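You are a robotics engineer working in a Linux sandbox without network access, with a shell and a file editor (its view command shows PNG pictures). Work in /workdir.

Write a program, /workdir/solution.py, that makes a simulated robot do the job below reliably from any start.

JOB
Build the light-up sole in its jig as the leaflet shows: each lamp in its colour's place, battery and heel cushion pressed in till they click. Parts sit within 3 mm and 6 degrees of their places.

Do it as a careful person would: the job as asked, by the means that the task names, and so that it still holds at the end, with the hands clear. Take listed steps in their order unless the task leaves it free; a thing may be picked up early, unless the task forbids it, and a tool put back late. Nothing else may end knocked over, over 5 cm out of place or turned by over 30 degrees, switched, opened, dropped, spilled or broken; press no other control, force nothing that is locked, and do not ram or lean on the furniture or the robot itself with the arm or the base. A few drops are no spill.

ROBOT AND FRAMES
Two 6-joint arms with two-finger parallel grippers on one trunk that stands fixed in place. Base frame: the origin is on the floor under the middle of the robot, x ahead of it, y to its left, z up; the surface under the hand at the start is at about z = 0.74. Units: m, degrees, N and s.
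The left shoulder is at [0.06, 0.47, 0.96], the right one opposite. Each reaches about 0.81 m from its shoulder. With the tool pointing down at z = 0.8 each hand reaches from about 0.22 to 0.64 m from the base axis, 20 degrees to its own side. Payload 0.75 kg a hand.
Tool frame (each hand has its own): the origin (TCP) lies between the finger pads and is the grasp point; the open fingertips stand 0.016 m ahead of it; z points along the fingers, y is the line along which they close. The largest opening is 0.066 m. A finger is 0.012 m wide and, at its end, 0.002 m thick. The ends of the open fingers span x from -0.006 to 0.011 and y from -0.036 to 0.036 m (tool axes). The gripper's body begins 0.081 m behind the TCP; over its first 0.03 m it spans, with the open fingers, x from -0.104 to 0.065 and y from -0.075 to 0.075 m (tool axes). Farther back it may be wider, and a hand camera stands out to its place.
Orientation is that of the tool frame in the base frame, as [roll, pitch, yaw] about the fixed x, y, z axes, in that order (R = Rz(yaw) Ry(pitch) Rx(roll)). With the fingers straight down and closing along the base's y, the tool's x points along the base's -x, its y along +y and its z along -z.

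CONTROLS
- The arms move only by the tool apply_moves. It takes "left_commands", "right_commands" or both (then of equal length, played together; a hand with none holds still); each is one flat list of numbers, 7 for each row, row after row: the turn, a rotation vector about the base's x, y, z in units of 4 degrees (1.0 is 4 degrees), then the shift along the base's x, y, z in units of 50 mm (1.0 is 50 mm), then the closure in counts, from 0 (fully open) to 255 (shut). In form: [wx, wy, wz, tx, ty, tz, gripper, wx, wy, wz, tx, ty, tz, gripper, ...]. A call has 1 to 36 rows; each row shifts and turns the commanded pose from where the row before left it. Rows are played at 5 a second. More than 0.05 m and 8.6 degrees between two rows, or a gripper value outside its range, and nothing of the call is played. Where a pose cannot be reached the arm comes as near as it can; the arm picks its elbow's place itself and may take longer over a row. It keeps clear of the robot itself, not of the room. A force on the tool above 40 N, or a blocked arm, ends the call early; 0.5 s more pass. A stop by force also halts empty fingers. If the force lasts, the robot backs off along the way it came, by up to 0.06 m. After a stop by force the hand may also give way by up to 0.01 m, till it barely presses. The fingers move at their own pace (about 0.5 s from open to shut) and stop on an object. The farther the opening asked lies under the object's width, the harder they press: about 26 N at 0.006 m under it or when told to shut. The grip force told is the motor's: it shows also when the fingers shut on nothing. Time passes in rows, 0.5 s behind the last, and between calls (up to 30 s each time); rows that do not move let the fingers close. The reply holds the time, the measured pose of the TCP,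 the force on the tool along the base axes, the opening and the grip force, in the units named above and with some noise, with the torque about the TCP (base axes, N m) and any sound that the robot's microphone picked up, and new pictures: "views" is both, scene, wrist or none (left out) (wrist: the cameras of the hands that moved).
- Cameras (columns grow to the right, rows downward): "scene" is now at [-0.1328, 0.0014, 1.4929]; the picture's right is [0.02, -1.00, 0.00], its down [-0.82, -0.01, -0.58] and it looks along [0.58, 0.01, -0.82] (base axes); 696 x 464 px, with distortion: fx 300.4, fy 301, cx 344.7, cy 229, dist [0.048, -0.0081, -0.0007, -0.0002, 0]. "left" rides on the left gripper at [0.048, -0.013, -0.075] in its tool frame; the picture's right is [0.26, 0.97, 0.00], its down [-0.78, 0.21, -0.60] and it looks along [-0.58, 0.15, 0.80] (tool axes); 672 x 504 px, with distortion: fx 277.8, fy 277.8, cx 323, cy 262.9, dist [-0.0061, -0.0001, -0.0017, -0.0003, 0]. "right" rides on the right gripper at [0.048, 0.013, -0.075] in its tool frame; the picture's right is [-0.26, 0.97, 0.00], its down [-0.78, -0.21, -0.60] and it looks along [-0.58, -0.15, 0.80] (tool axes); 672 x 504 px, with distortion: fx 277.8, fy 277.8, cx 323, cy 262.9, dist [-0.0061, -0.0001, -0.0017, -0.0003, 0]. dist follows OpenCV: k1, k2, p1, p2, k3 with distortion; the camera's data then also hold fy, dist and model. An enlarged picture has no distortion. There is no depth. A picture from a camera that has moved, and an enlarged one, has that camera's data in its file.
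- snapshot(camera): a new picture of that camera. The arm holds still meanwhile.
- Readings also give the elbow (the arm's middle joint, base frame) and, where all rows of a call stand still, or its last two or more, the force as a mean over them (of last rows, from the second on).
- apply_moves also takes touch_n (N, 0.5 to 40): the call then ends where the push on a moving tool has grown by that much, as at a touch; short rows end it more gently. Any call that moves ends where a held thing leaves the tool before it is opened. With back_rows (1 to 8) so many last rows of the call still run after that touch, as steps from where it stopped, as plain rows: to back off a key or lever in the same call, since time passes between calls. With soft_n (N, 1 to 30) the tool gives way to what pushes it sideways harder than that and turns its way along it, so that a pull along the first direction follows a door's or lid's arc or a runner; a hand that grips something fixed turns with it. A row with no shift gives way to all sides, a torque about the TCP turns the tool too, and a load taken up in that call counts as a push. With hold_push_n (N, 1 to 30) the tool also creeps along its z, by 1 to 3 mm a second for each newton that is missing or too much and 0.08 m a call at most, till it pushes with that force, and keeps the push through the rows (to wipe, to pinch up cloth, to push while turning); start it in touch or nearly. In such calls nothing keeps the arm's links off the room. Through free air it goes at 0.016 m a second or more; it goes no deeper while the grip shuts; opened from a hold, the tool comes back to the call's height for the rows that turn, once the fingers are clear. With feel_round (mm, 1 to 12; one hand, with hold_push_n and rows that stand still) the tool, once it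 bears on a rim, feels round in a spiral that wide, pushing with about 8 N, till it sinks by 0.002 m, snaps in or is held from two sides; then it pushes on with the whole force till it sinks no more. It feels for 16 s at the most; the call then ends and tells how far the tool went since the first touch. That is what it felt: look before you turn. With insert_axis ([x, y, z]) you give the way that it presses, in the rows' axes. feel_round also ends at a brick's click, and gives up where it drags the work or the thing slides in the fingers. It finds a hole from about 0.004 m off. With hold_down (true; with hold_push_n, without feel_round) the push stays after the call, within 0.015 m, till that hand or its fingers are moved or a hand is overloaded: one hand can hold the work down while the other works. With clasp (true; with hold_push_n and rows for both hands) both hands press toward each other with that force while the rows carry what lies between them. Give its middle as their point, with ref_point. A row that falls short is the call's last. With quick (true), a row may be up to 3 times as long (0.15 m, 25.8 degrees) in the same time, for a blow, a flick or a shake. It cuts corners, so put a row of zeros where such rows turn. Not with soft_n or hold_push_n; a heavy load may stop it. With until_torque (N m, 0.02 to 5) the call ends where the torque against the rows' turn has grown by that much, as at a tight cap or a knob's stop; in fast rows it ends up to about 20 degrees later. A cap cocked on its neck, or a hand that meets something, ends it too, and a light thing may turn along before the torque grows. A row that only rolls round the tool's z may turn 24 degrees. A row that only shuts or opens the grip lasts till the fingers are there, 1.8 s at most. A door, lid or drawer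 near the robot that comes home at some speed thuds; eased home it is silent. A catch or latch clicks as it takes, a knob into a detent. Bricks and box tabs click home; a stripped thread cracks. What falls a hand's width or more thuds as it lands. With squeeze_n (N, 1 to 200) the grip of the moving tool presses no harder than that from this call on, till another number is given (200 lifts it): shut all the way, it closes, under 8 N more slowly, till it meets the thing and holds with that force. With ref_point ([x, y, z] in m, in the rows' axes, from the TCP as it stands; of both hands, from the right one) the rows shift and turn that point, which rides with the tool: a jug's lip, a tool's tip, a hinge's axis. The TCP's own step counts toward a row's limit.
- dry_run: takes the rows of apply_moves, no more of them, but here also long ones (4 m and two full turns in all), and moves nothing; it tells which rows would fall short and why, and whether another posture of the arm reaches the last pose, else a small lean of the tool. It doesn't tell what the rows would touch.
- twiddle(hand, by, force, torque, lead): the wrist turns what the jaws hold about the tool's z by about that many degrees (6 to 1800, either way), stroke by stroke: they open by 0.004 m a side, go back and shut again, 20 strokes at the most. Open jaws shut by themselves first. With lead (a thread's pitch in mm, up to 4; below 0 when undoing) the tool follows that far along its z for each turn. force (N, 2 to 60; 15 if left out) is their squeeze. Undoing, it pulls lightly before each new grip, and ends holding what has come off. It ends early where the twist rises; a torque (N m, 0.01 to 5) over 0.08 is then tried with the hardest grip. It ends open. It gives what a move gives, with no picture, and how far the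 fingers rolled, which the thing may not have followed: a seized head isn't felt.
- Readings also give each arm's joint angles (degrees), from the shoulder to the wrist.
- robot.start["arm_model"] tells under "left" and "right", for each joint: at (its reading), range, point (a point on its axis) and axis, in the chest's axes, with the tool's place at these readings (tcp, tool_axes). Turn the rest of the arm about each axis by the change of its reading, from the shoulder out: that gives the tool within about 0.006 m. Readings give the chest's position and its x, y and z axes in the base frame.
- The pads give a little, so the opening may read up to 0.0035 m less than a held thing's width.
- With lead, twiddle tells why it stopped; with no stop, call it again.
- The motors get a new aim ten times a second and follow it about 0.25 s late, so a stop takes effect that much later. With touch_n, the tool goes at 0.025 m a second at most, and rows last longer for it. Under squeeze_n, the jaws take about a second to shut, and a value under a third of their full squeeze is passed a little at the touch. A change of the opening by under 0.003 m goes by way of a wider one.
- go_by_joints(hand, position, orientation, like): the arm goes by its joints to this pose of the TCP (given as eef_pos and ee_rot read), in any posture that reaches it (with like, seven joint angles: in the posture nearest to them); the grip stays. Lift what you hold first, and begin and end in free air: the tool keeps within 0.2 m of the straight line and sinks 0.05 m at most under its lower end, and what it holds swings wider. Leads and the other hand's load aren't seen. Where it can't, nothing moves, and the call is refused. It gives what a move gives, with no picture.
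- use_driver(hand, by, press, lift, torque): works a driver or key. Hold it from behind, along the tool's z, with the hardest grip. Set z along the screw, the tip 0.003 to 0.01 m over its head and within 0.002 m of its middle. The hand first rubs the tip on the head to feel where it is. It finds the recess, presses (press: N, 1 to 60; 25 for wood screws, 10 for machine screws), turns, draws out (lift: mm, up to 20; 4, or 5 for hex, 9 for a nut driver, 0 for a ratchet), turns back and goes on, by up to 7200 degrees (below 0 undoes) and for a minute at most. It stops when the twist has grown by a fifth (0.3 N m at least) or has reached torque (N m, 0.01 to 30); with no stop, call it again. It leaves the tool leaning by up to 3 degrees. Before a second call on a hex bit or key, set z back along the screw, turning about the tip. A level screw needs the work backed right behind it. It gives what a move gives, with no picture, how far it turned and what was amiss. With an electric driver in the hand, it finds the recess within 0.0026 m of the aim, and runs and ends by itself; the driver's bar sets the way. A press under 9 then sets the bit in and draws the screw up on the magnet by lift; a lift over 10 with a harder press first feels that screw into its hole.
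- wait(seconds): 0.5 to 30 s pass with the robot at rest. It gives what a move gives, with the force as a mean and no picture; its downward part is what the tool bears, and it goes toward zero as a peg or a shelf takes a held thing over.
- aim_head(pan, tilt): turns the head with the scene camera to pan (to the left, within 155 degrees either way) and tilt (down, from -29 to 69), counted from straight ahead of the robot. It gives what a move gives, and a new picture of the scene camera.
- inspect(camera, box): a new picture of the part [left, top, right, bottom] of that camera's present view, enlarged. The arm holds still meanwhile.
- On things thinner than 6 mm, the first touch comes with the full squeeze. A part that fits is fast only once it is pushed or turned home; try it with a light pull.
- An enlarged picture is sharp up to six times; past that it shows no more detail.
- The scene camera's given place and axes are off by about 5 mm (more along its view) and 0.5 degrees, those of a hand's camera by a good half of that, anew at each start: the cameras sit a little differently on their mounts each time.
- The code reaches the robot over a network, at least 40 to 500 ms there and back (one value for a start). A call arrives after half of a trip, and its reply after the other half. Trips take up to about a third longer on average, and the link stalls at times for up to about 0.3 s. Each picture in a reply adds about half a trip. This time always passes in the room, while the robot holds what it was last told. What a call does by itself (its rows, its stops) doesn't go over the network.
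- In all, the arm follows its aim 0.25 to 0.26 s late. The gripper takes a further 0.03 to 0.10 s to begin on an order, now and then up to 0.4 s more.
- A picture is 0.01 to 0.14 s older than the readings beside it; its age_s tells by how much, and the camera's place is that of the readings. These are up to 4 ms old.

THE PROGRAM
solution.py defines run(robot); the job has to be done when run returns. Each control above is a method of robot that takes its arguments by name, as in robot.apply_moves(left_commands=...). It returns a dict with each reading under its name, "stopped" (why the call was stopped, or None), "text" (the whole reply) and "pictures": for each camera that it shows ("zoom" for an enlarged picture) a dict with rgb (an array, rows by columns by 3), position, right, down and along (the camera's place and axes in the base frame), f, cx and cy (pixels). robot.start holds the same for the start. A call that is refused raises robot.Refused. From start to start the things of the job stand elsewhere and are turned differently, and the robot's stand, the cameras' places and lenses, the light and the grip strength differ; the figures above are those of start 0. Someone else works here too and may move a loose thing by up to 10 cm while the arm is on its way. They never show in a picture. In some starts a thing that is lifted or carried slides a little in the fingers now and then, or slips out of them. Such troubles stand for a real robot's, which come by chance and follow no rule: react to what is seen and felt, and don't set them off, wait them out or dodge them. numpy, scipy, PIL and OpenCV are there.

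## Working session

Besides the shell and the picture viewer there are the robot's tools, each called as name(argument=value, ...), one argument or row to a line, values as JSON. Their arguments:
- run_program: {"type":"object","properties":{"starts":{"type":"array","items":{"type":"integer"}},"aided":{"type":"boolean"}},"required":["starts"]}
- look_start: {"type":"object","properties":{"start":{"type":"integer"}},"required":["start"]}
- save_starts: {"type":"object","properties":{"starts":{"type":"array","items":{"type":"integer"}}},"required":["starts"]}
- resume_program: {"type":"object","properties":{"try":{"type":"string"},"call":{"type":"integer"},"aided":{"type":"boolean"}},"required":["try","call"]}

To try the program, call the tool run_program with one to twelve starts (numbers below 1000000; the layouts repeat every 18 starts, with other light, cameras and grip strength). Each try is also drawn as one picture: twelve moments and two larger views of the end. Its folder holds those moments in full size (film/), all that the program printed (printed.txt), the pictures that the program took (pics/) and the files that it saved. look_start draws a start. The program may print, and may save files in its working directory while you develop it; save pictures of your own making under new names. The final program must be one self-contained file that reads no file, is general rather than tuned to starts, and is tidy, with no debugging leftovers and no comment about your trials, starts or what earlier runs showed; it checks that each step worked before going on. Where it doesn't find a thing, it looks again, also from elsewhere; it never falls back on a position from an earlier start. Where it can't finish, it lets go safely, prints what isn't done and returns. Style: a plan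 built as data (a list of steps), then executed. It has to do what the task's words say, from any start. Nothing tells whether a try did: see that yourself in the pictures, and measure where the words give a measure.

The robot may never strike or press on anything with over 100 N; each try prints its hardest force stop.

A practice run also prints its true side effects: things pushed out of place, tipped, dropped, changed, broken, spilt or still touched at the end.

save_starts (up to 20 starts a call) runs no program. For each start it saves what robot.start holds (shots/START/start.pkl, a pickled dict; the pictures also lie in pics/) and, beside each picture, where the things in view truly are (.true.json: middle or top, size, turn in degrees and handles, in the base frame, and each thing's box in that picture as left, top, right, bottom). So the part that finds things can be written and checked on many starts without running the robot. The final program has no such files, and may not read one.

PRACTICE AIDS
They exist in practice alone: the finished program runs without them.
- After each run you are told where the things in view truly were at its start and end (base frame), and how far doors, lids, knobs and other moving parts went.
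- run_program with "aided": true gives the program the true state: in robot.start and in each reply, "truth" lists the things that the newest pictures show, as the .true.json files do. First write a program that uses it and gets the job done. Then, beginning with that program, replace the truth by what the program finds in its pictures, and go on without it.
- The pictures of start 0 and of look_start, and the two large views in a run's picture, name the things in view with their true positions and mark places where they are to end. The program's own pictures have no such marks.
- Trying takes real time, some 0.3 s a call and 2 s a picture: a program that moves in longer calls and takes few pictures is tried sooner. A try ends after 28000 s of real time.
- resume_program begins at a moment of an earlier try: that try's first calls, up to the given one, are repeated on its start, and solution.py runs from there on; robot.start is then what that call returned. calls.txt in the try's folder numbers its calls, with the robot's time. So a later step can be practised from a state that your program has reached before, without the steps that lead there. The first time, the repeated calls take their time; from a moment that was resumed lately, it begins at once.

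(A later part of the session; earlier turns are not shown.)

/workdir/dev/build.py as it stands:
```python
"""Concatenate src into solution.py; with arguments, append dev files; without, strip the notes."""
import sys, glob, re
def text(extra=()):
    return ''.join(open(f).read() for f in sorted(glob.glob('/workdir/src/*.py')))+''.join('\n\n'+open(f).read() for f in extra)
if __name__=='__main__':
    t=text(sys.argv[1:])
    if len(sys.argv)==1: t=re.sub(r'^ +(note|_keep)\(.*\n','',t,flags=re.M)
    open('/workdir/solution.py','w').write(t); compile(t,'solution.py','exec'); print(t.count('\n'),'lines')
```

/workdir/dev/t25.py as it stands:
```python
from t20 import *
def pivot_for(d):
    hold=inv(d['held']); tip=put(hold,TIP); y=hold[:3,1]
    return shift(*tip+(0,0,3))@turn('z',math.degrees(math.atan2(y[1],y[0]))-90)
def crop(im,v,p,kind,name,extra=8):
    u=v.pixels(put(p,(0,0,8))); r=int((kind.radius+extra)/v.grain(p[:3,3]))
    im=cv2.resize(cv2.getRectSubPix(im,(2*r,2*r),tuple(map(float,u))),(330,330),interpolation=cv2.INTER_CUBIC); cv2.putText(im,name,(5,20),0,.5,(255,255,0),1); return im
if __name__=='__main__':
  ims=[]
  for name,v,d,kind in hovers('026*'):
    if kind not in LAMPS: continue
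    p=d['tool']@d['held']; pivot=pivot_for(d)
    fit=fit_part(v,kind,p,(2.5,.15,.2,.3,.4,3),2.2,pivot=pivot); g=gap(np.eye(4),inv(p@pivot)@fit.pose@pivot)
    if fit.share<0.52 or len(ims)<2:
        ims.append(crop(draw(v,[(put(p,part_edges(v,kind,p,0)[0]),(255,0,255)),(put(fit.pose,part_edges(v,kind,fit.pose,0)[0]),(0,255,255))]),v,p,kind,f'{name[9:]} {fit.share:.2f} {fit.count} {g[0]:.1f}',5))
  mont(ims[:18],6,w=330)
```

```bash
cd /workdir; cat src/50_bench.py src/60_planner.py
```

```text
# --------------------------------------------------------------------------------------- the bench

class Terrain:
    """How high things stand over the table, with a small and with a generous margin round them."""

    chart = Chart((-300, -1100), (1200, 1100), TABLE_Z)

    def __init__(self, bodies):
        self.heights = {}
        for name, margin in (('tight', 1.5), ('roomy', 7)):
            image = self.heights[name] = np.zeros(self.chart.shape, np.uint8)
            for body in sorted(bodies, key=lambda body: body[:, 2].max()):
                outline, height = hull(self.chart.cells(body)), int(np.clip(body[:, 2].max() - TABLE_Z + 0.5, 0, 255))
                fill(image, outline, height)
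                cv2.polylines(image, [np.round(outline).astype(np.int32)], True, height, int(2 * margin))

    def under(self, points, margin='tight'):
        cells = np.clip(self.chart.cells(points) + 0.5, 0, np.array(self.chart.shape[::-1]) - 1).astype(int)
        return TABLE_Z + self.heights[margin][cells[:, 1], cells[:, 0]]

    def clearance(self, points, margin='tight'):
        """How far the points stay above the things on the table."""
        ground = self.under(points, margin)
        return np.where(ground > TABLE_Z, points[:, 2] - ground, 99).min()


ROBOT_STAND = block((-300, 185), (-800, 800), (TABLE_Z, 835))
Rise = namedtuple('Rise', 'low high where')  # of a part's lowest and highest corner, and where the highest is


class Bench:
    """What the scene camera tells: where the sole, the leaflet and the loose parts are."""

    def __init__(self, link):
        self.link, self.loose, self.done = link, [], []
        for tilt in (45, 38, 52):
            self.overview = link.call('aim_head', pan=0, tilt=tilt)['pictures']['scene']
            self.eye = camera_pose(self.overview)
            guess = match_sole(View(self.overview, self.eye), shift(520, 0, SOLE_Z) @ turn('z', -90),
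                               np.array([180, 420]), range(-30, 31, 5))
            view = self.look(put(guess, block((-150, 150), (-70, 70), [0])))
            guess = match_sole(view, guess, np.array([16, 16]), range(-4, 5, 2))
            fit = fit_sole(view, guess, (15, 15, 10, 1, 1, 3), 4)
            if fit.share > 0.7:
                break
        else:
            raise Setback('the outsole is not to be seen')
        self.sole = level(fit.pose, SOLE_Z)
        self.eye = self.sole @ inv(fit.pose) @ self.eye
        plates = [block((-134.5, 134.5), (-65, 65), (-22, -14)), block((-156, 156), (-13, 13), (-22, -19))]
        bolts = [block((x - 5, x + 5), (-5, 5), (-22, -15)) for x in (-145.5, 145.5)]
        pins = [block((x - 5.5, x + 5.5), (y - 5.5, y + 5.5), (-14, -5)) for x, y in JIG_PINS]
        self.outsole = put(self.sole, np.vstack([at_height(inset(OUTSOLE, -1), z) for z in (-14, 0)]))
        self.jig = [put(self.sole, body) for body in plates + bolts + pins] + [self.outsole]
        self.frame = put(self.sole, block((-165, 165), (-70, 70), [0]))
        self.close_up = self.look(self.frame)
        self.stages = [self.close_up.picture]  # how the sole looked before each step
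        self.find_table()

    def look(self, at):
        box = View(self.overview, self.eye).box_round(at)
        return View(self.link.call('inspect', camera='scene', box=box)['pictures']['zoom'], self.eye)

    def find_table(self):
        """Finds how wide the table is, and the leaflet that stands on it."""
        view, chart = View(self.overview, self.eye), Chart((230, -1000), (900, 1000), TABLE_Z, step=3.0)
        table, = chart.of(view, view.tint('table'))
        patches = cv2.connectedComponents((table > 0.5).astype(np.uint8))[1]
        table = patches == 1 + np.bincount(patches.ravel(), minlength=2)[1:].argmax()
        across = chart.low[1] + chart.step * np.flatnonzero(table[:, 20:120].mean(axis=1) > 0.4)
        if len(across) < 100:
            raise Setback('the table is not to be seen')
        self.span = across.min() + 15, across.max() - 15
        cover = ~table & (chart.drawing(block((230, 905), self.span, [0])[[0, 1, 3, 2]]) > 0)
        cover = (cover & (chart.drawing(*map(hull, (body[:, :2] for body in self.jig))) == 0)).astype(np.uint8)
        cover = cv2.morphologyEx(cv2.morphologyEx(cover, cv2.MORPH_CLOSE, np.ones((3, 3))), cv2.MORPH_OPEN, np.ones((41, 15)))
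        self.leaflet = []
        for border in cv2.findContours(cover, cv2.RETR_EXTERNAL, cv2.CHAIN_APPROX_NONE)[0]:
            outline = chart.points(border[:, 0])
            if outline[:, 0].max() > 890:
                foot = np.array([outline[(outline @ (1, -side)).argmin()] + (-6, 8 * side) for side in (-1, 1)])
                self.leaflet.append(np.vstack([at_height(foot + (back, 0), z)
                                               for back in (0, 160) for z in (TABLE_Z, 1020)]))

    def survey(self):
        """Looks over the table and the sole. The arms have to be out of the way."""
        low, high = self.span
        found = []
        for left, right in ((low, low + 0.6 * (high - low)), (high - 0.6 * (high - low), high)):
            found += self.parts_in(self.look(block((330, 860), (left, right), [TABLE_Z])))
        self.loose = []
        self.take_note(found)
        self.close_up = self.look(self.frame)
        view = self.close_up.without(self.built(self.done + self.to_do()[:1]))
        fit = fit_sole(view, self.sole, (2, 2, 0.01, 0.01, 0.01, 1.5), 2.5)
        if fit.share > 0.8:
            self.sole = level(fit.pose, SOLE_Z)

    def parts_in(self, view):
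        chart = Chart((200, self.span[0]), (880, self.span[1]), TABLE_Z + 8)
        found = find_parts(view.without(self.leaflet, margin=0), chart, self.jig + self.built(self.done),
                           [self.outsole] + self.built(self.done))
        return [(score, self.settled(part, view)) for score, part in found]

    def take_note(self, found):
        for _, part in sorted(found, key=lambda entry: -entry[0]):
            if all(norm(part.pose[:2, 3] - other.pose[:2, 3]) > max(part.kind.radius, other.kind.radius) * 0.4 + 6
                   for other in self.loose):
                self.loose.append(part)

    def settled(self, part, view):
        """The part, slid along the line of sight till it rests on the table, the jig or the sole."""
        heights = np.arange(790, TABLE_Z - 1, -1)
        feet = np.array([[*view.cast(part.pose[:3, 3], z), z] for z in heights])
        foot = feet[np.argmax(Terrain(self.jig + self.built(self.done)).under(feet) >= heights)]
        return Part(part.kind, shift(*foot - part.pose[:3, 3]) @ part.pose)

    def rise_of(self, step, sure=0.45):
        """How far a part that is in its opening stands above its seat; infinitely far if it is not there."""
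        kind, seat = step.kind, self.seat(step)
        leans = np.where(np.ptp(kind.outline, axis=0)[::-1] > 20, 3, 0.4)  # a narrow part cannot lean much
        fit = fit_part(self.close_up, kind, seat, (0.7, 0.3, 4, *leans, 1), 3, step.depth)
        top = put(inv(seat) @ fit.pose, kind.top)
        moved = top - kind.top
        note('rise', kind.name, fit.share, moved[:, 2].min(), moved[:, 2].max(), norm(moved[:, :2], axis=1).max())
        astray = norm(moved[:, :2], axis=1).max() > 2.5 + kind.radius / 100 or moved[:, 2].mean() < -3
        if astray or fit.share < sure or not has_its_colour(self.close_up, kind, fit.pose):
            return Rise(math.inf, math.inf, None)
        return Rise(moved[:, 2].min(), moved[:, 2].max(), top[top[:, 2].argmax(), :2])

    def add_stray(self, step):
        """Looks on the jig and the sole for the step's part, if one of its kind is not accounted for."""
        kind, index = step.kind, PLAN.index(step)
        if sum(part.kind is kind for part in self.loose) < sum(other.kind is kind for other in self.to_do()):
            known = self.built([other for other in self.done if other in PLAN[index:]])
            known += [put(part.pose, part.kind.corners) for part in self.loose]
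            earlier = View(self.stages[index], self.eye)
            pose = find_newcomer(self.close_up.without(known, margin=0), earlier, kind, self.sole[:3, 3])
            if pose is not None:
                self.take_note([(0, self.settled(Part(kind, pose), self.close_up))])

    def accept(self, step):
        self.done.append(step)
        if len(self.done) == len(self.stages):
            self.stages.append(self.close_up.picture)

    def to_do(self):
        return [step for step in PLAN if step not in self.done]

    def seat(self, step):
        return self.sole @ shift(*step.seat)

    def built(self, steps):
        return [put(self.seat(step), step.kind.above(step.depth)) for step in steps]

    def terrain(self, without=None, after=None):
        """The things on the table but for one loose part, as they are now or will be after these steps."""
        spare = shift(z=2)  # a finger may come to rest on what a part is set into, but on nothing else
        loose = [put(spare @ part.pose, part.kind.corners) for part in self.loose if part is not without]
        steps = after or self.done
        built = [body if step.kind in (MODULE, MIDSOLE) else put(spare, body) for step, body in zip(steps, self.built(steps))]
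        return Terrain([ROBOT_STAND] + self.jig + self.leaflet + built + loose)


# ------------------------------------------------------------------------------- choosing the grasp

TILTS = (0, 10, 18, 25, 32, 38, 43, 46, -25, -38, -44, -50)  # below zero, the camera is under the hand
HOVER = 48.0  # how far above its grasp the hand looks at a part
SIGHTINGS = 6  # from how many postures each arm looks at the outsole

# hold: the tool's pose in the part's axes. opening: that of the jaws as they go round the part.
Grasp = namedtuple('Grasp', 'cost risk arm hold grip opening')
Stance = namedtuple('Stance', 'cost pose joints')  # pose: the part's
Carry = namedtuple('Carry', 'cost grasp start end to_seat')


def tip_down(heading, tilt):
    """The tool with the lower corner of its fingertips at the origin's height, and close beside it."""
    corner = np.array([math.copysign(TIP_HALF, -tilt), 0, 0])
    tool = tool_pointing(heading + 180 * (tilt < 0), tilt) @ shift(*-TIP - corner * min(abs(tilt) / 25, 0.8))
    return shift(z=-put(tool, TIP + corner)[2]) @ tool


def grasps_of(kind, grips, arms):
    grasps = []
    for arm, grip, tilt, play in itertools.product(arms, grips, TILTS, (13, 7)):
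        if play > 7 or grip.width + play < FULL_OPENING - 2:
            cost = ((abs(tilt) - 25) / 22) ** 2 + (tilt > 43) + 2 * (tilt < 0) + 2 * (play == 7) + 0.3 * min(grip.risk, 20)
            hold = shift(grip.x, grip.y, kind.height - grip.depth) @ tip_down(grip.heading, tilt)
            grasps.append(Grasp(cost, grip.risk if tilt >= 0 else math.inf, arm, hold, grip,
                                min(grip.width + play, FULL_OPENING)))
    return sorted(grasps, key=lambda grasp: grasp.cost)


def stances(arm, hold, poses, terrain, opening):
    """Those poses of a part at which this hold is within reach and clear of other things, best first."""
    points, found = gripper_points(opening), []
    for pose in poses:
        tool = pose @ hold
        joints = arm.solve(tool)
        if reserve(joints) < -1:
            continue
        placed = put(tool, points)
        clearance = terrain.clearance(placed)
        if clearance < -0.5 or placed[:, 2].min() < TABLE_Z + 1:
            continue
        strain = np.array([(joints[1] - 62) / 6, (abs(joints[3]) - 60) / 50, (30 - joints[4]) / 15,
                           (abs(joints[5]) - 158) / 12, 1.2 - reserve(joints), 2 * (0.5 - clearance)])
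        crowding = np.clip(1 - terrain.clearance(placed, 'roomy') / 4, 0, 2)
        found.append(Stance((np.maximum(strain, 0) ** 2).sum() + crowding, pose, joints))
    return sorted(found, key=lambda stance: stance.cost)


def cheapest(options):
    return min(filter(None, options), key=lambda option: option.cost, default=None)


def pair_up(grasp, starts, ends, to_seat):
    cost = grasp.cost + (grasp.risk if to_seat else 0)
    return cheapest(Carry(cost + start.cost + end.cost + abs(start.joints[5] - end.joints[5]) / 250,
                          grasp, start.pose, end.pose, to_seat) for start in starts for end in ends)


def best_few(options, weight=0):
    """Of pairs of a grasp and its stances, the cheapest few for each arm."""
    options = sorted((option for option in options if option[1]),
                     key=lambda option: option[0].cost + option[1][0].cost + (option[0].risk if weight else 0))
    return [option for side in ('left', 'right') for option in [o for o in options if o[0].arm.side == side][:5]]


def is_free(kind, pose, terrain, room):
    """Whether a part can lie on the table here, with so much room round it."""
    rim = at_height(inset(kind.outline, -room), 0)
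    ground = put(pose, np.vstack([rim * (scale, scale, 1) for scale in (0.2, 0.5, 0.75, 1)]))
    return terrain.clearance(ground) > 0 and ground[:, 0].min() > 230


def free_spots(kind, terrain):
    """Places near the robot where a part may be put down."""
    yaws = range(0, kind.repeat, 30 if kind is MIDSOLE else 45)
    spots = (shift(x, y, TABLE_Z) @ turn('z', yaw)
             for x, y, yaw in itertools.product(range(300, 526, 45), range(-390, 411, 50), yaws))
    return [spot for spot in spots if is_free(kind, spot, terrain, 20)]


def set_depth(step, room):
    """How far the jaws can take a part into its opening, with so much of it standing out under them."""
    return step.depth if step.kind is MIDSOLE else min(step.depth, room)


def can_take(grasps, part, terrain):
    """Whether a hand can take a part with ease."""
    return any(grasp.cost + stance.cost < 5 for grasp in grasps if grasp.cost < 3
               for stance in stances(grasp.arm, grasp.hold, part.kind.alike(part.pose), terrain, grasp.opening))


def plan_carry(bench, grasps, step, part, direct):
    """How to take a part straight to its seat, or else to a free spot from which a hand can; or None."""
    kind, terrain = part.kind, bench.terrain(without=part)

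    def at(grasp, poses):
        return stances(grasp.arm, grasp.hold, poses, terrain, grasp.opening)

    def at_seat(grasp):
        for short in (0, 1, 2.5):
            depth = set_depth(step, kind.height - grasp.grip.depth - 1) - short
            seats = kind.alike(bench.seat(step) @ shift(z=step.depth - depth))[:1 if kind is BATTERY else None]
            found = depth > 2.9 and stances(grasp.arm, grasp.hold, seats, terrain, grasp.grip.width + 5)
            if found:
                return [stance._replace(cost=stance.cost + 1.2 * short) for stance in found]
        return []

    best, takers, setters = None, [], []
    for grasp in grasps:
        if best and best.cost < min(grasp.cost, 4):
            break
        takers.append((grasp, at(grasp, kind.alike(part.pose))))
        setters.append((grasp, at_seat(grasp) if grasp.risk < math.inf else []))
        if direct:
            best = cheapest([best, pair_up(grasp, takers[-1][1], setters[-1][1], True)])
    if best and best.cost < 4:
        return best
    takers, setters = best_few(takers), best_few(setters, 1)
    for spot in free_spots(kind, terrain):
        poses = kind.alike(spot)[::3 if kind.repeat == ROUND else 1]
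        first = cheapest(pair_up(grasp, starts, at(grasp, poses), False) for grasp, starts in takers)
        if first and not (best and best.cost < first.cost):
            second = cheapest(pair_up(grasp, at(grasp, poses), ends, True) for grasp, ends in setters)
            cost = first.cost + (second.cost if second else 20 + spot[0, 3] / 50)
            best = cheapest([best, first._replace(cost=cost + 2 + norm(spot[:2, 3] - part.pose[:2, 3]) / 600)])
    return best


def plan_slide(bench, arms, grasps, part):
    """How to slide the midsole, held by its heel hole, to where the jaws can get round it; or None."""
    terrain, rings = bench.terrain(without=part), grasps_of(MIDSOLE, RING_GRIPS, arms)

    def at(grasp, pose):
        return stances(grasp.arm, grasp.hold, [pose], terrain, grasp.opening)

    takers = [(grasp, at(grasp, part.pose)) for grasp in rings]
    for distance, bearing in itertools.product((130, 90, 180, 50), (180, 150, 210, 120, 240, 90, 270, 0)):
        way = [shift(*put(turn('z', bearing), (gone, 0, 0))) @ part.pose for gone in range(10, distance + 1, 20)]
        if all(is_free(MIDSOLE, pose, terrain, 4) for pose in way) and can_take(grasps, Part(MIDSOLE, way[-1]), terrain):
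            slide = cheapest(pair_up(grasp, starts, at(grasp, way[-1]), False) for grasp, starts in takers if starts)
            if slide:
                return slide
    return None


def plan_press(bench, arms, point):
    """The arm, and the pose of its tool, that best set the shut fingertips on a point."""
    terrain, offers = bench.terrain(), []
    poses = [shift(*point) @ turn('z', yaw) for yaw in range(0, 360, ROUND)]
    for arm, tilt in itertools.product(arms, TILTS[:8]):
        for stance in stances(arm, shift(z=3) @ tip_down(0, tilt), poses, terrain, 0)[:1]:
            offers.append((stance.cost + (tilt / 30) ** 2, arm, stance.pose @ tip_down(0, tilt)))
    if not offers:
        raise Setback('no hand can reach to press')
    return min(offers, key=lambda offer: offer[0])[1:]


def plan_sightings(arm, bench):
    """Postures from which the hand sees the outsole, chosen to tell the most about the arm's errors."""
    terrain, points, offers = bench.terrain(), gripper_points(FULL_OPENING), []
    towards = math.degrees(math.atan2(*(bench.sole[:2, 3] - arm.shoulder[:2])[::-1]))
    for heading, tilt in itertools.product((-110, -80, -55, -25, 25, 55, 80, 110), (5, 20, 35, 50, 60)):
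        for distance in (190, 230, 280, 340):
            tool = tool_pointing(towards + heading, tilt)
            tool = shift(*bench.sole[:3, 3] - put(tool @ arm.mount, distance * np.array([0, -0.39, 0.92]))) @ tool
            joints, placed = arm.solve(tool), put(tool, points)
            if (reserve(joints) > 2 and joints[4] > 20 and placed[:, 2].min() > 825
                    and all(terrain.clearance(placed + (side, 0, 0), 'roomy') > 35 for side in (-30, 0, 30))):
                slopes = [gap(arm.camera(joints), arm.camera(joints, arm.errors + step)) for step in np.eye(15) / 10]
                offers.append((joints, 10 * np.array(slopes) / np.repeat([0.4, 0.15], 3) * 200 / distance))
                break
    knowledge, chosen = np.diag(1 / ERROR_SPREAD ** 2), []
    while offers and len(chosen) < SIGHTINGS:
        gains = [np.linalg.slogdet(knowledge + slopes @ slopes.T)[1] for _, slopes in offers]
        joints, slopes = offers.pop(int(np.argmax(gains)))
        knowledge = knowledge + slopes @ slopes.T
        chosen.append(joints)
    return sorted(chosen, key=lambda joints: joints[5])
```

```bash
cd /workdir; cat src/70_job.py; cat dev/hook.py dev/x7.py
```

```text
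# ----------------------------------------------------------------------------------------- the job

ATTEMPTS = 8  # for each step
TROUBLES = Setback, ArithmeticError, ValueError, cv2.error  # the last three: from a picture that defeats a fit
SEATED = 1.8, 2.6  # how far above its seat a part may seem to be, before and after it is pressed


class Job:
    def __init__(self, robot):
        self.link = Link(robot)
        self.arms = [Arm(self.link, side) for side in ('left', 'right')]
        self.grasps = {kind: grasps_of(kind, kind.grips, self.arms) for kind in KINDS}
        self.bench = None
        self.attempts, self.presses = Counter(), Counter()

    def park(self, arm):
        terrain = self.bench.terrain() if self.bench else Terrain([])
        arm.travel(np.array([-25, -30, 120, 0, 85, np.clip(arm.joints[5], -120, 120)]), terrain)
        if not arm.in_step:
            arm.get_in_step()

    def prepare(self):
        """Clears the view, finds the things, calibrates the arms and brings awkward parts nearer."""
        self.withdraw()
        self.bench = Bench(self.link)
        self.bench.survey()
        for arm in self.arms * 3:
            if len(arm.sightings) < SIGHTINGS - 1:
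                self.attempt(self.calibrate, arm)
        if min(len(arm.sightings) for arm in self.arms) < SIGHTINGS - 2:
            raise Setback('the hands do not see the outsole well enough')
        for _ in range(4):
            self.bench.survey()
            if not self.attempt(self.gather):
                break

    def calibrate(self, arm):
        """Lets an arm learn its errors by looking at the outsole from several sides."""
        sole = self.bench.sole
        for joints in plan_sightings(arm, self.bench):
            arm.travel(joints, self.bench.terrain())
            doubt = 60 if len(arm.sightings) < 2 else 30
            view = arm.look(put(sole, at_height(inset(OUTSOLE, -0.6 * doubt), 0)))
            guess = match_sole(view, sole, np.array([doubt, doubt]), range(-9, 10, 3), (0.88, 0.94, 1, 1.06, 1.12))
            fit = fit_sole(view, guess, (15, 15, 15, 6, 6, 6), 7)
            fit = fit_sole(view, fit.pose, (15, 15, 15, 6, 6, 6), 2)
            note('sighting', arm.side, arm.joints, fit.share, fit.count, gap(sole, fit.pose))
            if fit.share > 0.7 and fit.count > 300:
                arm.sightings.append((arm.joints, sole @ inv(fit.pose) @ view.pose))
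                arm.calibrate()

    # ---- taking and putting down

    def measure_loose(self, arm, kind, pose):
        """The pose of a loose part that is thought to lie here, from the hand's camera."""
        room = kind.radius + 28
        view = arm.look(put(pose, at_height(circle(2 * room, 8), 8)))
        flat = pose[2, 3] == TABLE_Z
        if kind is MIDSOLE:
            fit = fit_part(view, kind, pose, (8, 8, 1, 0.3, 0.3, 8) if flat else (10, 10, 10, 5, 5, 8), 6)
            fit = fit_part(view, kind, fit.pose, (3, 3, 1, 1, 1, 3), 3)
            note('loose', kind.name, fit.share, fit.count, gap(pose, fit.pose))
            if fit.share < 0.6:
                raise Setback('the midsole is no longer where it was')
            return level(fit.pose, TABLE_Z) if flat and lean_of(fit.pose) < 1.2 else fit.pose
        if not flat:
            fit = fit_part(view, kind, pose, (6, 6, 1, 1, 1, 10), 6)
            centres = [put(seen, (0, 0, kind.height / 2)) for seen in (pose, fit.pose)]
            centre = crossing((self.bench.eye[:3, 3], centres[0]), (view.pose[:3, 3], centres[1]))
            note('stray', kind.name, fit.share, fit.count, gap(pose, fit.pose), centre - centres[0])
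            return shift(*centre - centres[1]) @ fit.pose if fit.share > 0.25 else pose
        chart = Chart(pose[:2, 3] - room - 15, pose[:2, 3] + room + 15, TABLE_Z + 8, step=0.5)
        near = [part.pose for _, part in find_parts(view, chart, self.bench.jig, [self.bench.outsole])
                if part.kind is kind]
        if not near:
            raise Setback(f'the {kind.name} is no longer where it was')
        found = min(near, key=lambda other: norm(other[:2, 3] - pose[:2, 3]))
        twist = 0 if kind.repeat == ROUND else wrap(yaw_of(found) - yaw_of(pose), kind.repeat)
        guess = shift(*found[:3, 3]) @ turn('z', yaw_of(pose) + twist)
        fit = fit_part(view, kind, guess, (8, 8, 1, 0.3, 0.3, 8), 3)
        note('loose', kind.name, fit.share, fit.count, gap(guess, fit.pose), gap(pose, fit.pose)[[0, 1, 5]])
        if fit.share < 0.4:
            raise Setback(f'the {kind.name} does not look as it should')
        camera_under = arm.tool()[2, 0] < -0.2  # it then sees too flat to better the scene camera
        return pose if camera_under and norm(gap(pose, fit.pose)[[0, 1, 5]]) < 12 else level(fit.pose, TABLE_Z)

    def measure_held(self, grasp, kind, held, view):
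        """The pose of the held part in the tool's axes, or None if it is not about where it was."""
        grip, tool = grasp.grip, grasp.arm.tool()
        pivot = shift(grip.x, grip.y, kind.height - grip.depth + 3) @ turn('z', grip.heading)
        spread = (2.5, 0.5 if kind is MIDSOLE else 0.15, 0.2, 0.3, 0.4, 3)
        fit = fit_part(view, kind, tool @ held, spread, 3 if kind is MIDSOLE else 2.2, pivot=pivot)
        note('held', fit.share, fit.count, gap(np.eye(4), inv(tool @ held @ pivot) @ fit.pose @ pivot))
        return inv(tool) @ fit.pose if fit.share > (0.75 if kind is MIDSOLE else 0.3) else None

    def pick(self, part, carry):
        """Takes a part up. Returns its pose in the tool's axes."""
        kind, (_, _, arm, hold, grip, opening) = part.kind, carry.grasp
        arm.closure = 255 * (1 - opening / FULL_OPENING)
        terrain = self.bench.terrain(without=part)
        arm.travel(arm.above(carry.start @ hold, HOVER), terrain)
        pose = self.measure_loose(arm, kind, carry.start)
        if norm(gap(carry.start, pose)[[0, 1, 5]]) > 10 and not stances(arm, hold, [pose], terrain, opening):
            raise Setback(f'the {kind.name} has been moved')
        descent, play = Descent(arm, inv(hold), pose), (opening - grip.width) / 2
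        for _ in range(5):
            descent.rise(grip.depth + 9)
            if not any(norm(descent.sink(grip.depth + over)[:2]) < max(play / 3, 1.5) for over in (5, 4, 3.5, 3)):
                continue
            for height in (3, 1, 0, -0.5, -1):
                miss = descent.sink(height)
                if miss[2] < 0.9:
                    break
            if -1.6 < miss[2] < 0.9 and norm(miss[:2]) < 2.2:
                break
        else:
            raise Setback(f'the fingers do not get round the {kind.name}')
        arm.set_jaws(0)
        note('grip', kind.name, grip.width, arm.opening, arm.reading('grasp_force'))
        if not -6 < arm.opening - grip.width < 4:
            arm.set_jaws(opening)
            raise Setback(f'the jaws missed the {kind.name}')
        held = inv(arm.tool()) @ pose
        held[1, 3] = inv(hold)[1, 3]
        view = arm.look(put(pose, at_height(circle(2 * kind.radius + 50, 8), 8)))
        seen = self.measure_held(carry.grasp, kind, held, view)
        return held if seen is None else seen

    def bring(self, grasp, kind, held, pose, terrain):
        """Lifts the held part and takes it to a place above this pose."""
        arm = grasp.arm
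        load = put(held, kind.corners)
        arm.glide(shift(z=max(CARRY_Z + 2 - put(arm.tool(), load)[:, 2].min(), 12)) @ arm.tool())
        arm.travel(arm.above(pose @ grasp.hold, max(CARRY_Z + 1 - pose[2, 3], 14)), terrain, load)
        if arm.opening < grasp.grip.width - 6:
            raise Setback(f'the {kind.name} has slipped out of the fingers')

    def lay_down(self, grasp, kind, held, pose, terrain):
        arm = grasp.arm
        self.bring(grasp, kind, held, pose, terrain)
        descent = Descent(arm, held, pose)
        descent.rise(12)
        descent.sink(4)
        descent.bear([(0, 0, z) for z in (2, 0, -1, -1)], (0, 0, 0.5, 1.5))
        arm.set_jaws(grasp.opening)

    # ---- setting in

    def sight(self, grasp, step, held):
        """Measures the held part and, in the same picture, what it is to go into.

        Returns the part's pose in the tool's axes, and the pose of the sole.
        """
        bench, arm, kind = self.bench, grasp.arm, step.kind
        view = arm.look(put(bench.seat(step), at_height(circle(max(130, 2.4 * kind.radius), 8), 8)))
        _keep(view, 'hover', held=held, tool=arm.tool(), kind=kind.name, sole=bench.sole, done=len(bench.done), grip=tuple(grasp.grip))
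        seen = self.measure_held(grasp, kind, held, view)
        if seen is None or norm(put(seen, kind.top) - put(held, kind.top), axis=1).max() > 2 + kind.radius / 70:
            raise Setback(f'the {kind.name} has slid in the fingers')
        view = view.without([put(arm.tool() @ seen, kind.corners)])
        if step.base:
            base = next(other for other in PLAN if other.kind is step.base)
            fit = fit_part(view, base.kind, bench.seat(base), (3, 3, 0.7, 0.3, 0.3, 2), 2.5, base.depth)
            sole = fit.pose @ inv(shift(*base.seat))
        else:
            fit = fit_sole(view, bench.sole, (3, 3, 1, 0.4, 0.4, 1), 3, bench.done)
            sole = fit.pose
        note('base', fit.share, fit.count, gap(bench.seat(step), sole @ shift(*step.seat)))
        return seen, sole if fit.share > 0.6 else bench.sole

    def has_clicked(self, step):
        return step.base is not None and self.link.catches >= step.catches

    def set_in(self, step, carry, held):
        """Finds the opening with the held part, and lets go of it there."""
        arm, kind = carry.grasp.arm, step.kind
        mouth = level(inv(self.bench.sole) @ carry.end, step.rim)
        planned = step.rim - (carry.end[2, 3] - SOLE_Z)
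        depth = min(planned + 1, set_depth(step, put(inv(held), TIP - (TIP_HALF, 0, 0))[2]))
        entered = min(0.55 * depth, 3)
        aside = shift(x={MIDSOLE: -75, CUSHION: -42}.get(kind, 0))
        for _ in range(2):
            arm.glide(shift(z=11) @ aside @ self.bench.sole @ mouth @ inv(held))
            held, sole = self.sight(carry.grasp, step, held)
            descent = Descent(arm, held, sole @ mouth)
            if aside[0, 3]:
                descent.rise(10)
            for height in (6, 4, 3):
                descent.sink(height)
            for _ in range(5):
                miss = descent.sink(2.5)
                if norm(miss[:2]) < 1.2 or miss[2] < 0.5:
                    break
            miss = descent.bear([(0, 0, z) for z in (1.5, 0.5, -0.5, -1, -1, -1)], (0, 0, 0, 0.5, 1, 1.5))
            for radius in (0.8, 1, 1.2, 1.5, 1.8, 2.2):
                before = miss[2]
                if before < 0.7 - depth or self.has_clicked(step):
                    break
                descent.trim[[0, 1, 5]] -= 0.5 * miss[[0, 1, 5]]
                miss = descent.bear(list(at_height(circle(2 * radius, 6), -1)) + [(0, 0, -1)], 1.5)
                if before - 0.3 < miss[2] < (2 - depth if radius < 1.5 else -entered):
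                    break
            note('SET', kind.name, depth, miss)
            if miss[2] < -entered or self.has_clicked(step):
                arm.set_jaws(carry.grasp.grip.width + 5)
                return
            descent.rise(11, pace=5)
        raise Setback(f'the {kind.name} does not go in')

    def fetch(self, step):
        """Takes a part of the step's kind to its seat, or to a place from which that can be done."""
        bench, kind = self.bench, step.kind
        bench.add_stray(step)
        if not any(part.kind is kind for part in bench.loose):
            self.search(kind)
        plans = []
        for part in (part for part in bench.loose if part.kind is kind):
            carry = plan_carry(bench, self.grasps[kind], step, part, direct=part.pose[2, 3] == TABLE_Z)
            if not carry and kind is MIDSOLE:
                carry = plan_slide(bench, self.arms, self.grasps[kind], part)
            if carry:
                plans.append((carry, part))
        if not plans:
            raise Setback(f'no {kind.name} is to be seen within reach')
        self.move(step, *min(plans, key=lambda plan: (plan[1].pose[2, 3] == TABLE_Z, plan[0].cost)))

    def gather(self):
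        """Brings a part nearer that the built sole would shut in. Returns whether there was one."""
        bench = self.bench
        for part in bench.loose:
            last = max(index for index, step in enumerate(PLAN) if step.kind is part.kind)
            if last and not can_take(self.grasps[part.kind], part, bench.terrain(without=part, after=PLAN[:last])):
                carry = plan_carry(bench, self.grasps[part.kind], PLAN[last], part, direct=False)
                note('gather', part.kind.name, part.pose[:3, 3], carry and carry.cost)
                if carry:
                    self.move(PLAN[last], carry, part)
                    return True
        return False

    def move(self, step, carry, part):
        bench, kind = self.bench, step.kind
        grasp, terrain = carry.grasp, bench.terrain(without=part)
        note('PLAN', kind.name, grasp.arm.side, carry.to_seat, carry.cost, grasp.grip.width, 'tilt', 180 - lean_of(grasp.hold), grasp.grip.depth, grasp.opening, part.pose[:3, 3], grasp.arm.solve(carry.start @ grasp.hold), grasp.arm.solve(carry.end @ grasp.hold))
        held = None
        try:
            held = self.pick(part, carry)
            if carry.to_seat:
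                self.bring(grasp, kind, held, carry.end, terrain)
                self.set_in(step, carry, held)
            elif grasp.grip in RING_GRIPS:
                grasp.arm.glide(shift(*(carry.end - carry.start)[:2, 3], 2) @ grasp.arm.tool(), pace=8)
                grasp.arm.set_jaws(grasp.opening)
            else:
                self.lay_down(grasp, kind, held, carry.end, terrain)
        except Setback as setback:
            self.distrust(kind, grasp)
            if held is None or grasp.arm.opening < grasp.grip.width - 6 or 'left the tool' in str(setback):
                raise
            print(f'Putting the {kind.name} back: {setback}.')
            self.lay_down(grasp, kind, held, carry.start, terrain)

    def distrust(self, kind, failed):
        """Makes a grasp that has failed, and those like it, less likely to be chosen again."""
        def doubt(grasp):
            return (grasp.arm is failed.arm) * (0.5 * (grasp.grip == failed.grip) + np.allclose(grasp.hold, failed.hold))

        grasps = [grasp._replace(cost=grasp.cost + doubt(grasp)) for grasp in self.grasps[kind]]
        self.grasps[kind] = sorted(grasps, key=lambda grasp: grasp.cost)

    def press(self, step, rise):
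        """Presses a part that is in its opening home with the shut fingertips, harder and harder."""
        kind = step.kind
        towards_high_side = 0.4 * rise.where if kind.radius > 25 and rise.high - rise.low > 1.5 else (0, 0)
        point = put(self.bench.seat(step), (*towards_high_side, kind.height))
        arm, tool = plan_press(self.bench, self.arms, point)
        note('PRESS', kind.name, arm.side, rise, 180 - lean_of(tool))
        arm.closure = 255
        arm.travel(arm.above(tool, 32), self.bench.terrain())
        descent = Descent(arm, inv(tool) @ shift(*point), shift(*point))
        descent.rise(16)
        for height in (11, 9, 7):
            descent.sink(height)
        descent.bear([(0, 0, z) for z in (5, 3.5, 2, 1, 0)], 0)
        for push in (1, 2.5, 4, 6, 8, 10) if step.base else (1, 2, 3):
            if self.has_clicked(step):
                break
            descent.bear([(0, 0, 0)] * 2 if step.base else at_height(circle(3, 6), 0), push)
        descent.rise(32)

    def search(self, kind):
        """Looks for a part with the hands' cameras, from high over the table."""
        for arm in self.arms:
            for waist in (60, 35, 10):
                arm.travel(np.array([waist, 10, 85, 0, 65, 0]), self.bench.terrain())
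                self.bench.take_note(entry for entry in self.bench.parts_in(arm.look()) if entry[1].kind is kind)
            self.park(arm)
            if any(part.kind is kind for part in self.bench.loose):
                return

    def withdraw(self):
        """Lets go, and takes both hands out of the way."""
        for arm in self.arms * 3:
            if arm.joints[1] > -20 or not arm.in_step:
                with contextlib.suppress(Setback):
                    if arm.closure == 255 and arm.opening > 3:
                        arm.set_jaws(arm.opening + 8)
                    if arm.tool()[2, 3] < 900:
                        arm.glide(shift(z=max(15, 815 - arm.tool()[2, 3])) @ arm.tool())
                    self.park(arm)

    # ---- the plan

    def complete(self, step):
        """Works until the camera shows this step, and all before it, as done."""
        while step not in self.bench.done:
            self.advance()

    def advance(self):
        """Checks the first open step, and does the next thing that it needs."""
        bench = self.bench
        bench.survey()
        if any(part.kind is MIDSOLE for part in bench.loose):
            bench.done = [step for step in bench.done
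                          if bench.rise_of(step, sure=0.25).high < 3 and (not step.base or self.has_clicked(step))]
        step = bench.to_do()[0]
        rise = bench.rise_of(step)
        _keep(bench.close_up, 'check', sole=bench.sole, done=len(bench.done))
        presses = self.presses[step]
        if rise.high < SEATED[presses > 0] and (not step.base or self.has_clicked(step) or presses >= 2):
            bench.accept(step)
            self.link.catches = step.catches if step.base else min(self.link.catches, step.catches)
            note('DONE', step.kind.name)
            return
        self.attempts[step] += 1
        if self.attempts[step] > ATTEMPTS:
            raise Setback(f'the {step.kind.name} is not in its place after {ATTEMPTS} attempts')
        if rise.low < step.depth - 0.8 and presses < 2:
            self.presses[step] += 1
            self.attempt(self.press, step, rise)
        else:
            self.presses[step] = 0
            self.attempt(self.fetch, step)

    def attempt(self, action, *arguments):
        """Does an action and then withdraws the hands. Returns its result, or True after a setback."""
        try:
            return action(*arguments)
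        except TROUBLES as trouble:
            note('SETBACK', trouble)
            print(f'Looking again: {trouble}.')
            return True
        finally:
            self.withdraw()


def run(robot):
    job = Job(robot)
    try:
        job.prepare()
        for step in PLAN:
            job.complete(step)
        print('The sole is built.')
    except TROUBLES as trouble:
        job.withdraw()
        left = job.bench.to_do() if job.bench else PLAN
        print(f'Giving up: {trouble}. Not done: {", ".join(step.kind.name for step in left)}.')
import pickle as _pickle, time as _time, traceback as _tb
np.set_printoptions(precision=2, suppress=True, linewidth=220)
_LOG = []
_STATE = {'calls': 0}
_NOTES = open('notes.txt', 'w')
def note(*a):
    print(f"[{_STATE['calls']}]", *[round(float(x), 2) if isinstance(x, (float, np.floating)) else x for x in a], flush=True, file=_NOTES)
    if a[0] == 'SETBACK' and not isinstance(a[1], Setback): _tb.print_exc()
class _Rec:
    def __init__(s, robot): s.r = robot; s.start = robot.start; s.Refused = robot.Refused
    def __getattr__(s, name):
        def f(**k):
            r = getattr(s.r, name)(**k); _STATE['calls'] += 1
            _LOG.append((_STATE['calls'], name, k, {a: b for a, b in r.items() if a != 'pictures'}))
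            if r.get('stopped') or 'out of reach' in r['text']: note('STOP', r.get('stopped'), [l for l in r['text'].split('\n') if 'reach' in l])
            if r.get('heard'): note('HEARD', r['heard'])
            return r
        return f
_VIEWS = []
_old_view = View.__init__
def _keep(view, tag, **extra):
    _pickle.dump(dict(rgb=cv2.imencode('.png', view.rgb.astype(np.uint8))[1], clear=np.packbits(view.clear > 0.5), pose=view.pose, focal=view.focal, centre=view.centre, bend=view.bend, **extra),
                 open(f"v{_STATE['calls']:04d}_{tag}.pkl", 'wb'))
_old_look = Arm.look
def _look(self, *a, **k):
    v = _old_look(self, *a, **k); _keep(v, self.side, tool=self.tool(), joints=self.joints, opening=self.opening); return v
Arm.look = _look
_old_blook = Bench.look
def _blook(self, *a, **k):
    v = _old_blook(self, *a, **k); _keep(v, 'scene'); return v
Bench.look = _blook
def _finish():
    _pickle.dump(_LOG, open('log.pkl', 'wb'))
_plain_run = run
_old_survey = Bench.survey
_old_init = Job.__init__
def _init(self, robot):
    _old_init(self, robot); _STATE['job'] = self
Job.__init__ = _init
def _survey(self):
    if not _STATE.get('leaflet') and self.leaflet:
        _STATE['leaflet'] = 1
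        self.look(self.leaflet[0][[0, 1, 2, 3]] * (1, 1, 0.0) + np.array([[0, 0, 740]] * 2 + [[60, 0, 960]] * 2))
    _old_survey(self)
    _pickle.dump(dict(sole=self.sole, eye=self.eye, leaflet=self.leaflet, span=self.span, jig=self.jig, outsole=self.outsole,
                      loose=[(p.kind.name, p.pose) for p in self.loose], done=[PLAN.index(s) for s in self.done],
                      errors=[a.errors for a in _STATE['job'].arms]), open(f"b{_STATE['calls']:04d}.pkl", 'wb'))
Bench.survey = _survey
def run(robot):
    try: _plain_run(_Rec(robot))
    except Exception: _tb.print_exc()
    import resource; note('memory', resource.getrusage(0).ru_maxrss // 1024, 'cpu', _time.process_time())
    _finish()
```

```bash
cd /workdir; cp -r src /tmp/src_v5; python3 dev/build.py dev/hook.py dev/x7.py; cat dev/t40.py; cat dev/summ.py
```

```text
1686 lines
from t25 import *
rows=[]
for run in sorted(glob.glob('/workdir/runs/'+sys.argv[1])):
    bs=[pickle.load(open(f,'rb')) for f in sorted(glob.glob(run+'/b*.pkl'))]
    if len(bs[-1]['done'])<11: continue
    s0=bs[1]['sole']; s1=[b for b in bs if len(b['done'])==1][0]['sole']; s10=[b for b in bs if len(b['done'])==9][-1]['sole']
    v,d=loadv(sorted(glob.glob(run+'/v*_check.pkl'))[-1]); out=[*gap(np.eye(4),inv(s0)@s1)[[0,1]],*gap(np.eye(4),inv(s0)@s10)[[0,1,5]]]
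    for st in PLAN[10:]:
        seat=s0@shift(*st.seat); fit=fit_part(v,st.kind,seat@shift(z=-0.3*(st.kind is CUSHION)),(3,3,.01,.01,.01,2),3,st.depth); g=gap(np.eye(4),inv(seat)@fit.pose)
        out+=list(g[[0,1,5]] if st.kind is MIDSOLE else g[:2])
    rows.append(out); print(run[-7:],np.array(out).round(1))
print(np.mean(rows,axis=0),np.std(rows,axis=0))
"""One line for each carry that was not plain; -a for all."""
import sys,re,glob
import numpy as np
def arr(l): return np.array(re.findall(r'\[([^\[\]]*)\]',l)[1].split(),float)
ALL='-a' in sys.argv
for d in sorted(sum((glob.glob(f'/workdir/runs/{a}*') for a in sys.argv[1:] if a!='-a'),[])):
    print(d.split('/')[-1]); row=''; odd=False; sinks=bears=helds=0
    for l in open(d+'/notes.txt'):
        w=l.split(); t=w[1] if len(w)>1 else ''
        if t=='PLAN':
            if row and (odd or ALL): print(row)
            m=re.search(r'PLAN (.*) (left|right) (\w+) (\S+) (\S+) tilt (\S+) (\S+)',l); row=f' {w[0]:6}{m[1][:12]:12} {m[2][0]}{"" if m[3]=="True" else " relay"} c{float(m[4]):.0f} t{float(m[6]):.0f} d{m[7]}'; sinks=bears=helds=0; odd=float(m[4])>7
        elif t=='sink': sinks+=1
        elif t=='bear': bears+=1
        elif t=='grip': row+=f' s{sinks}'; odd|=sinks>11
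        elif t in('held','inhand'):
            a=arr(l); row+=f' h({float(w[2]):.1f} {a[0]:.1f},{a[1]:.1f})'; odd|=bool(helds and np.hypot(*a[:2])>0.8) or float(w[2])<0.3; helds+=1
        elif t=='base': a=arr(l); row+=f' b({float(w[2]):.1f} {a[0]:.1f},{a[1]:.1f})'; odd|=float(w[2])<0.7
        elif t=='SET': a=arr(l); row+=f' SET n{bears} z{a[2]:.1f}'; odd|=bears>5; bears=0
        elif t=='PRESS': row+=' PRESS'; odd|=w[2] not in('battery','heel')
        elif t=='HEARD': row+=' '+w[2]; odd|=w[2]!='snap'
        elif t in('SETBACK','newcomer','stray'): row+=' '+' '.join(w[1:])[:70]; odd=True
    if odd or ALL: print(row[:400])
```

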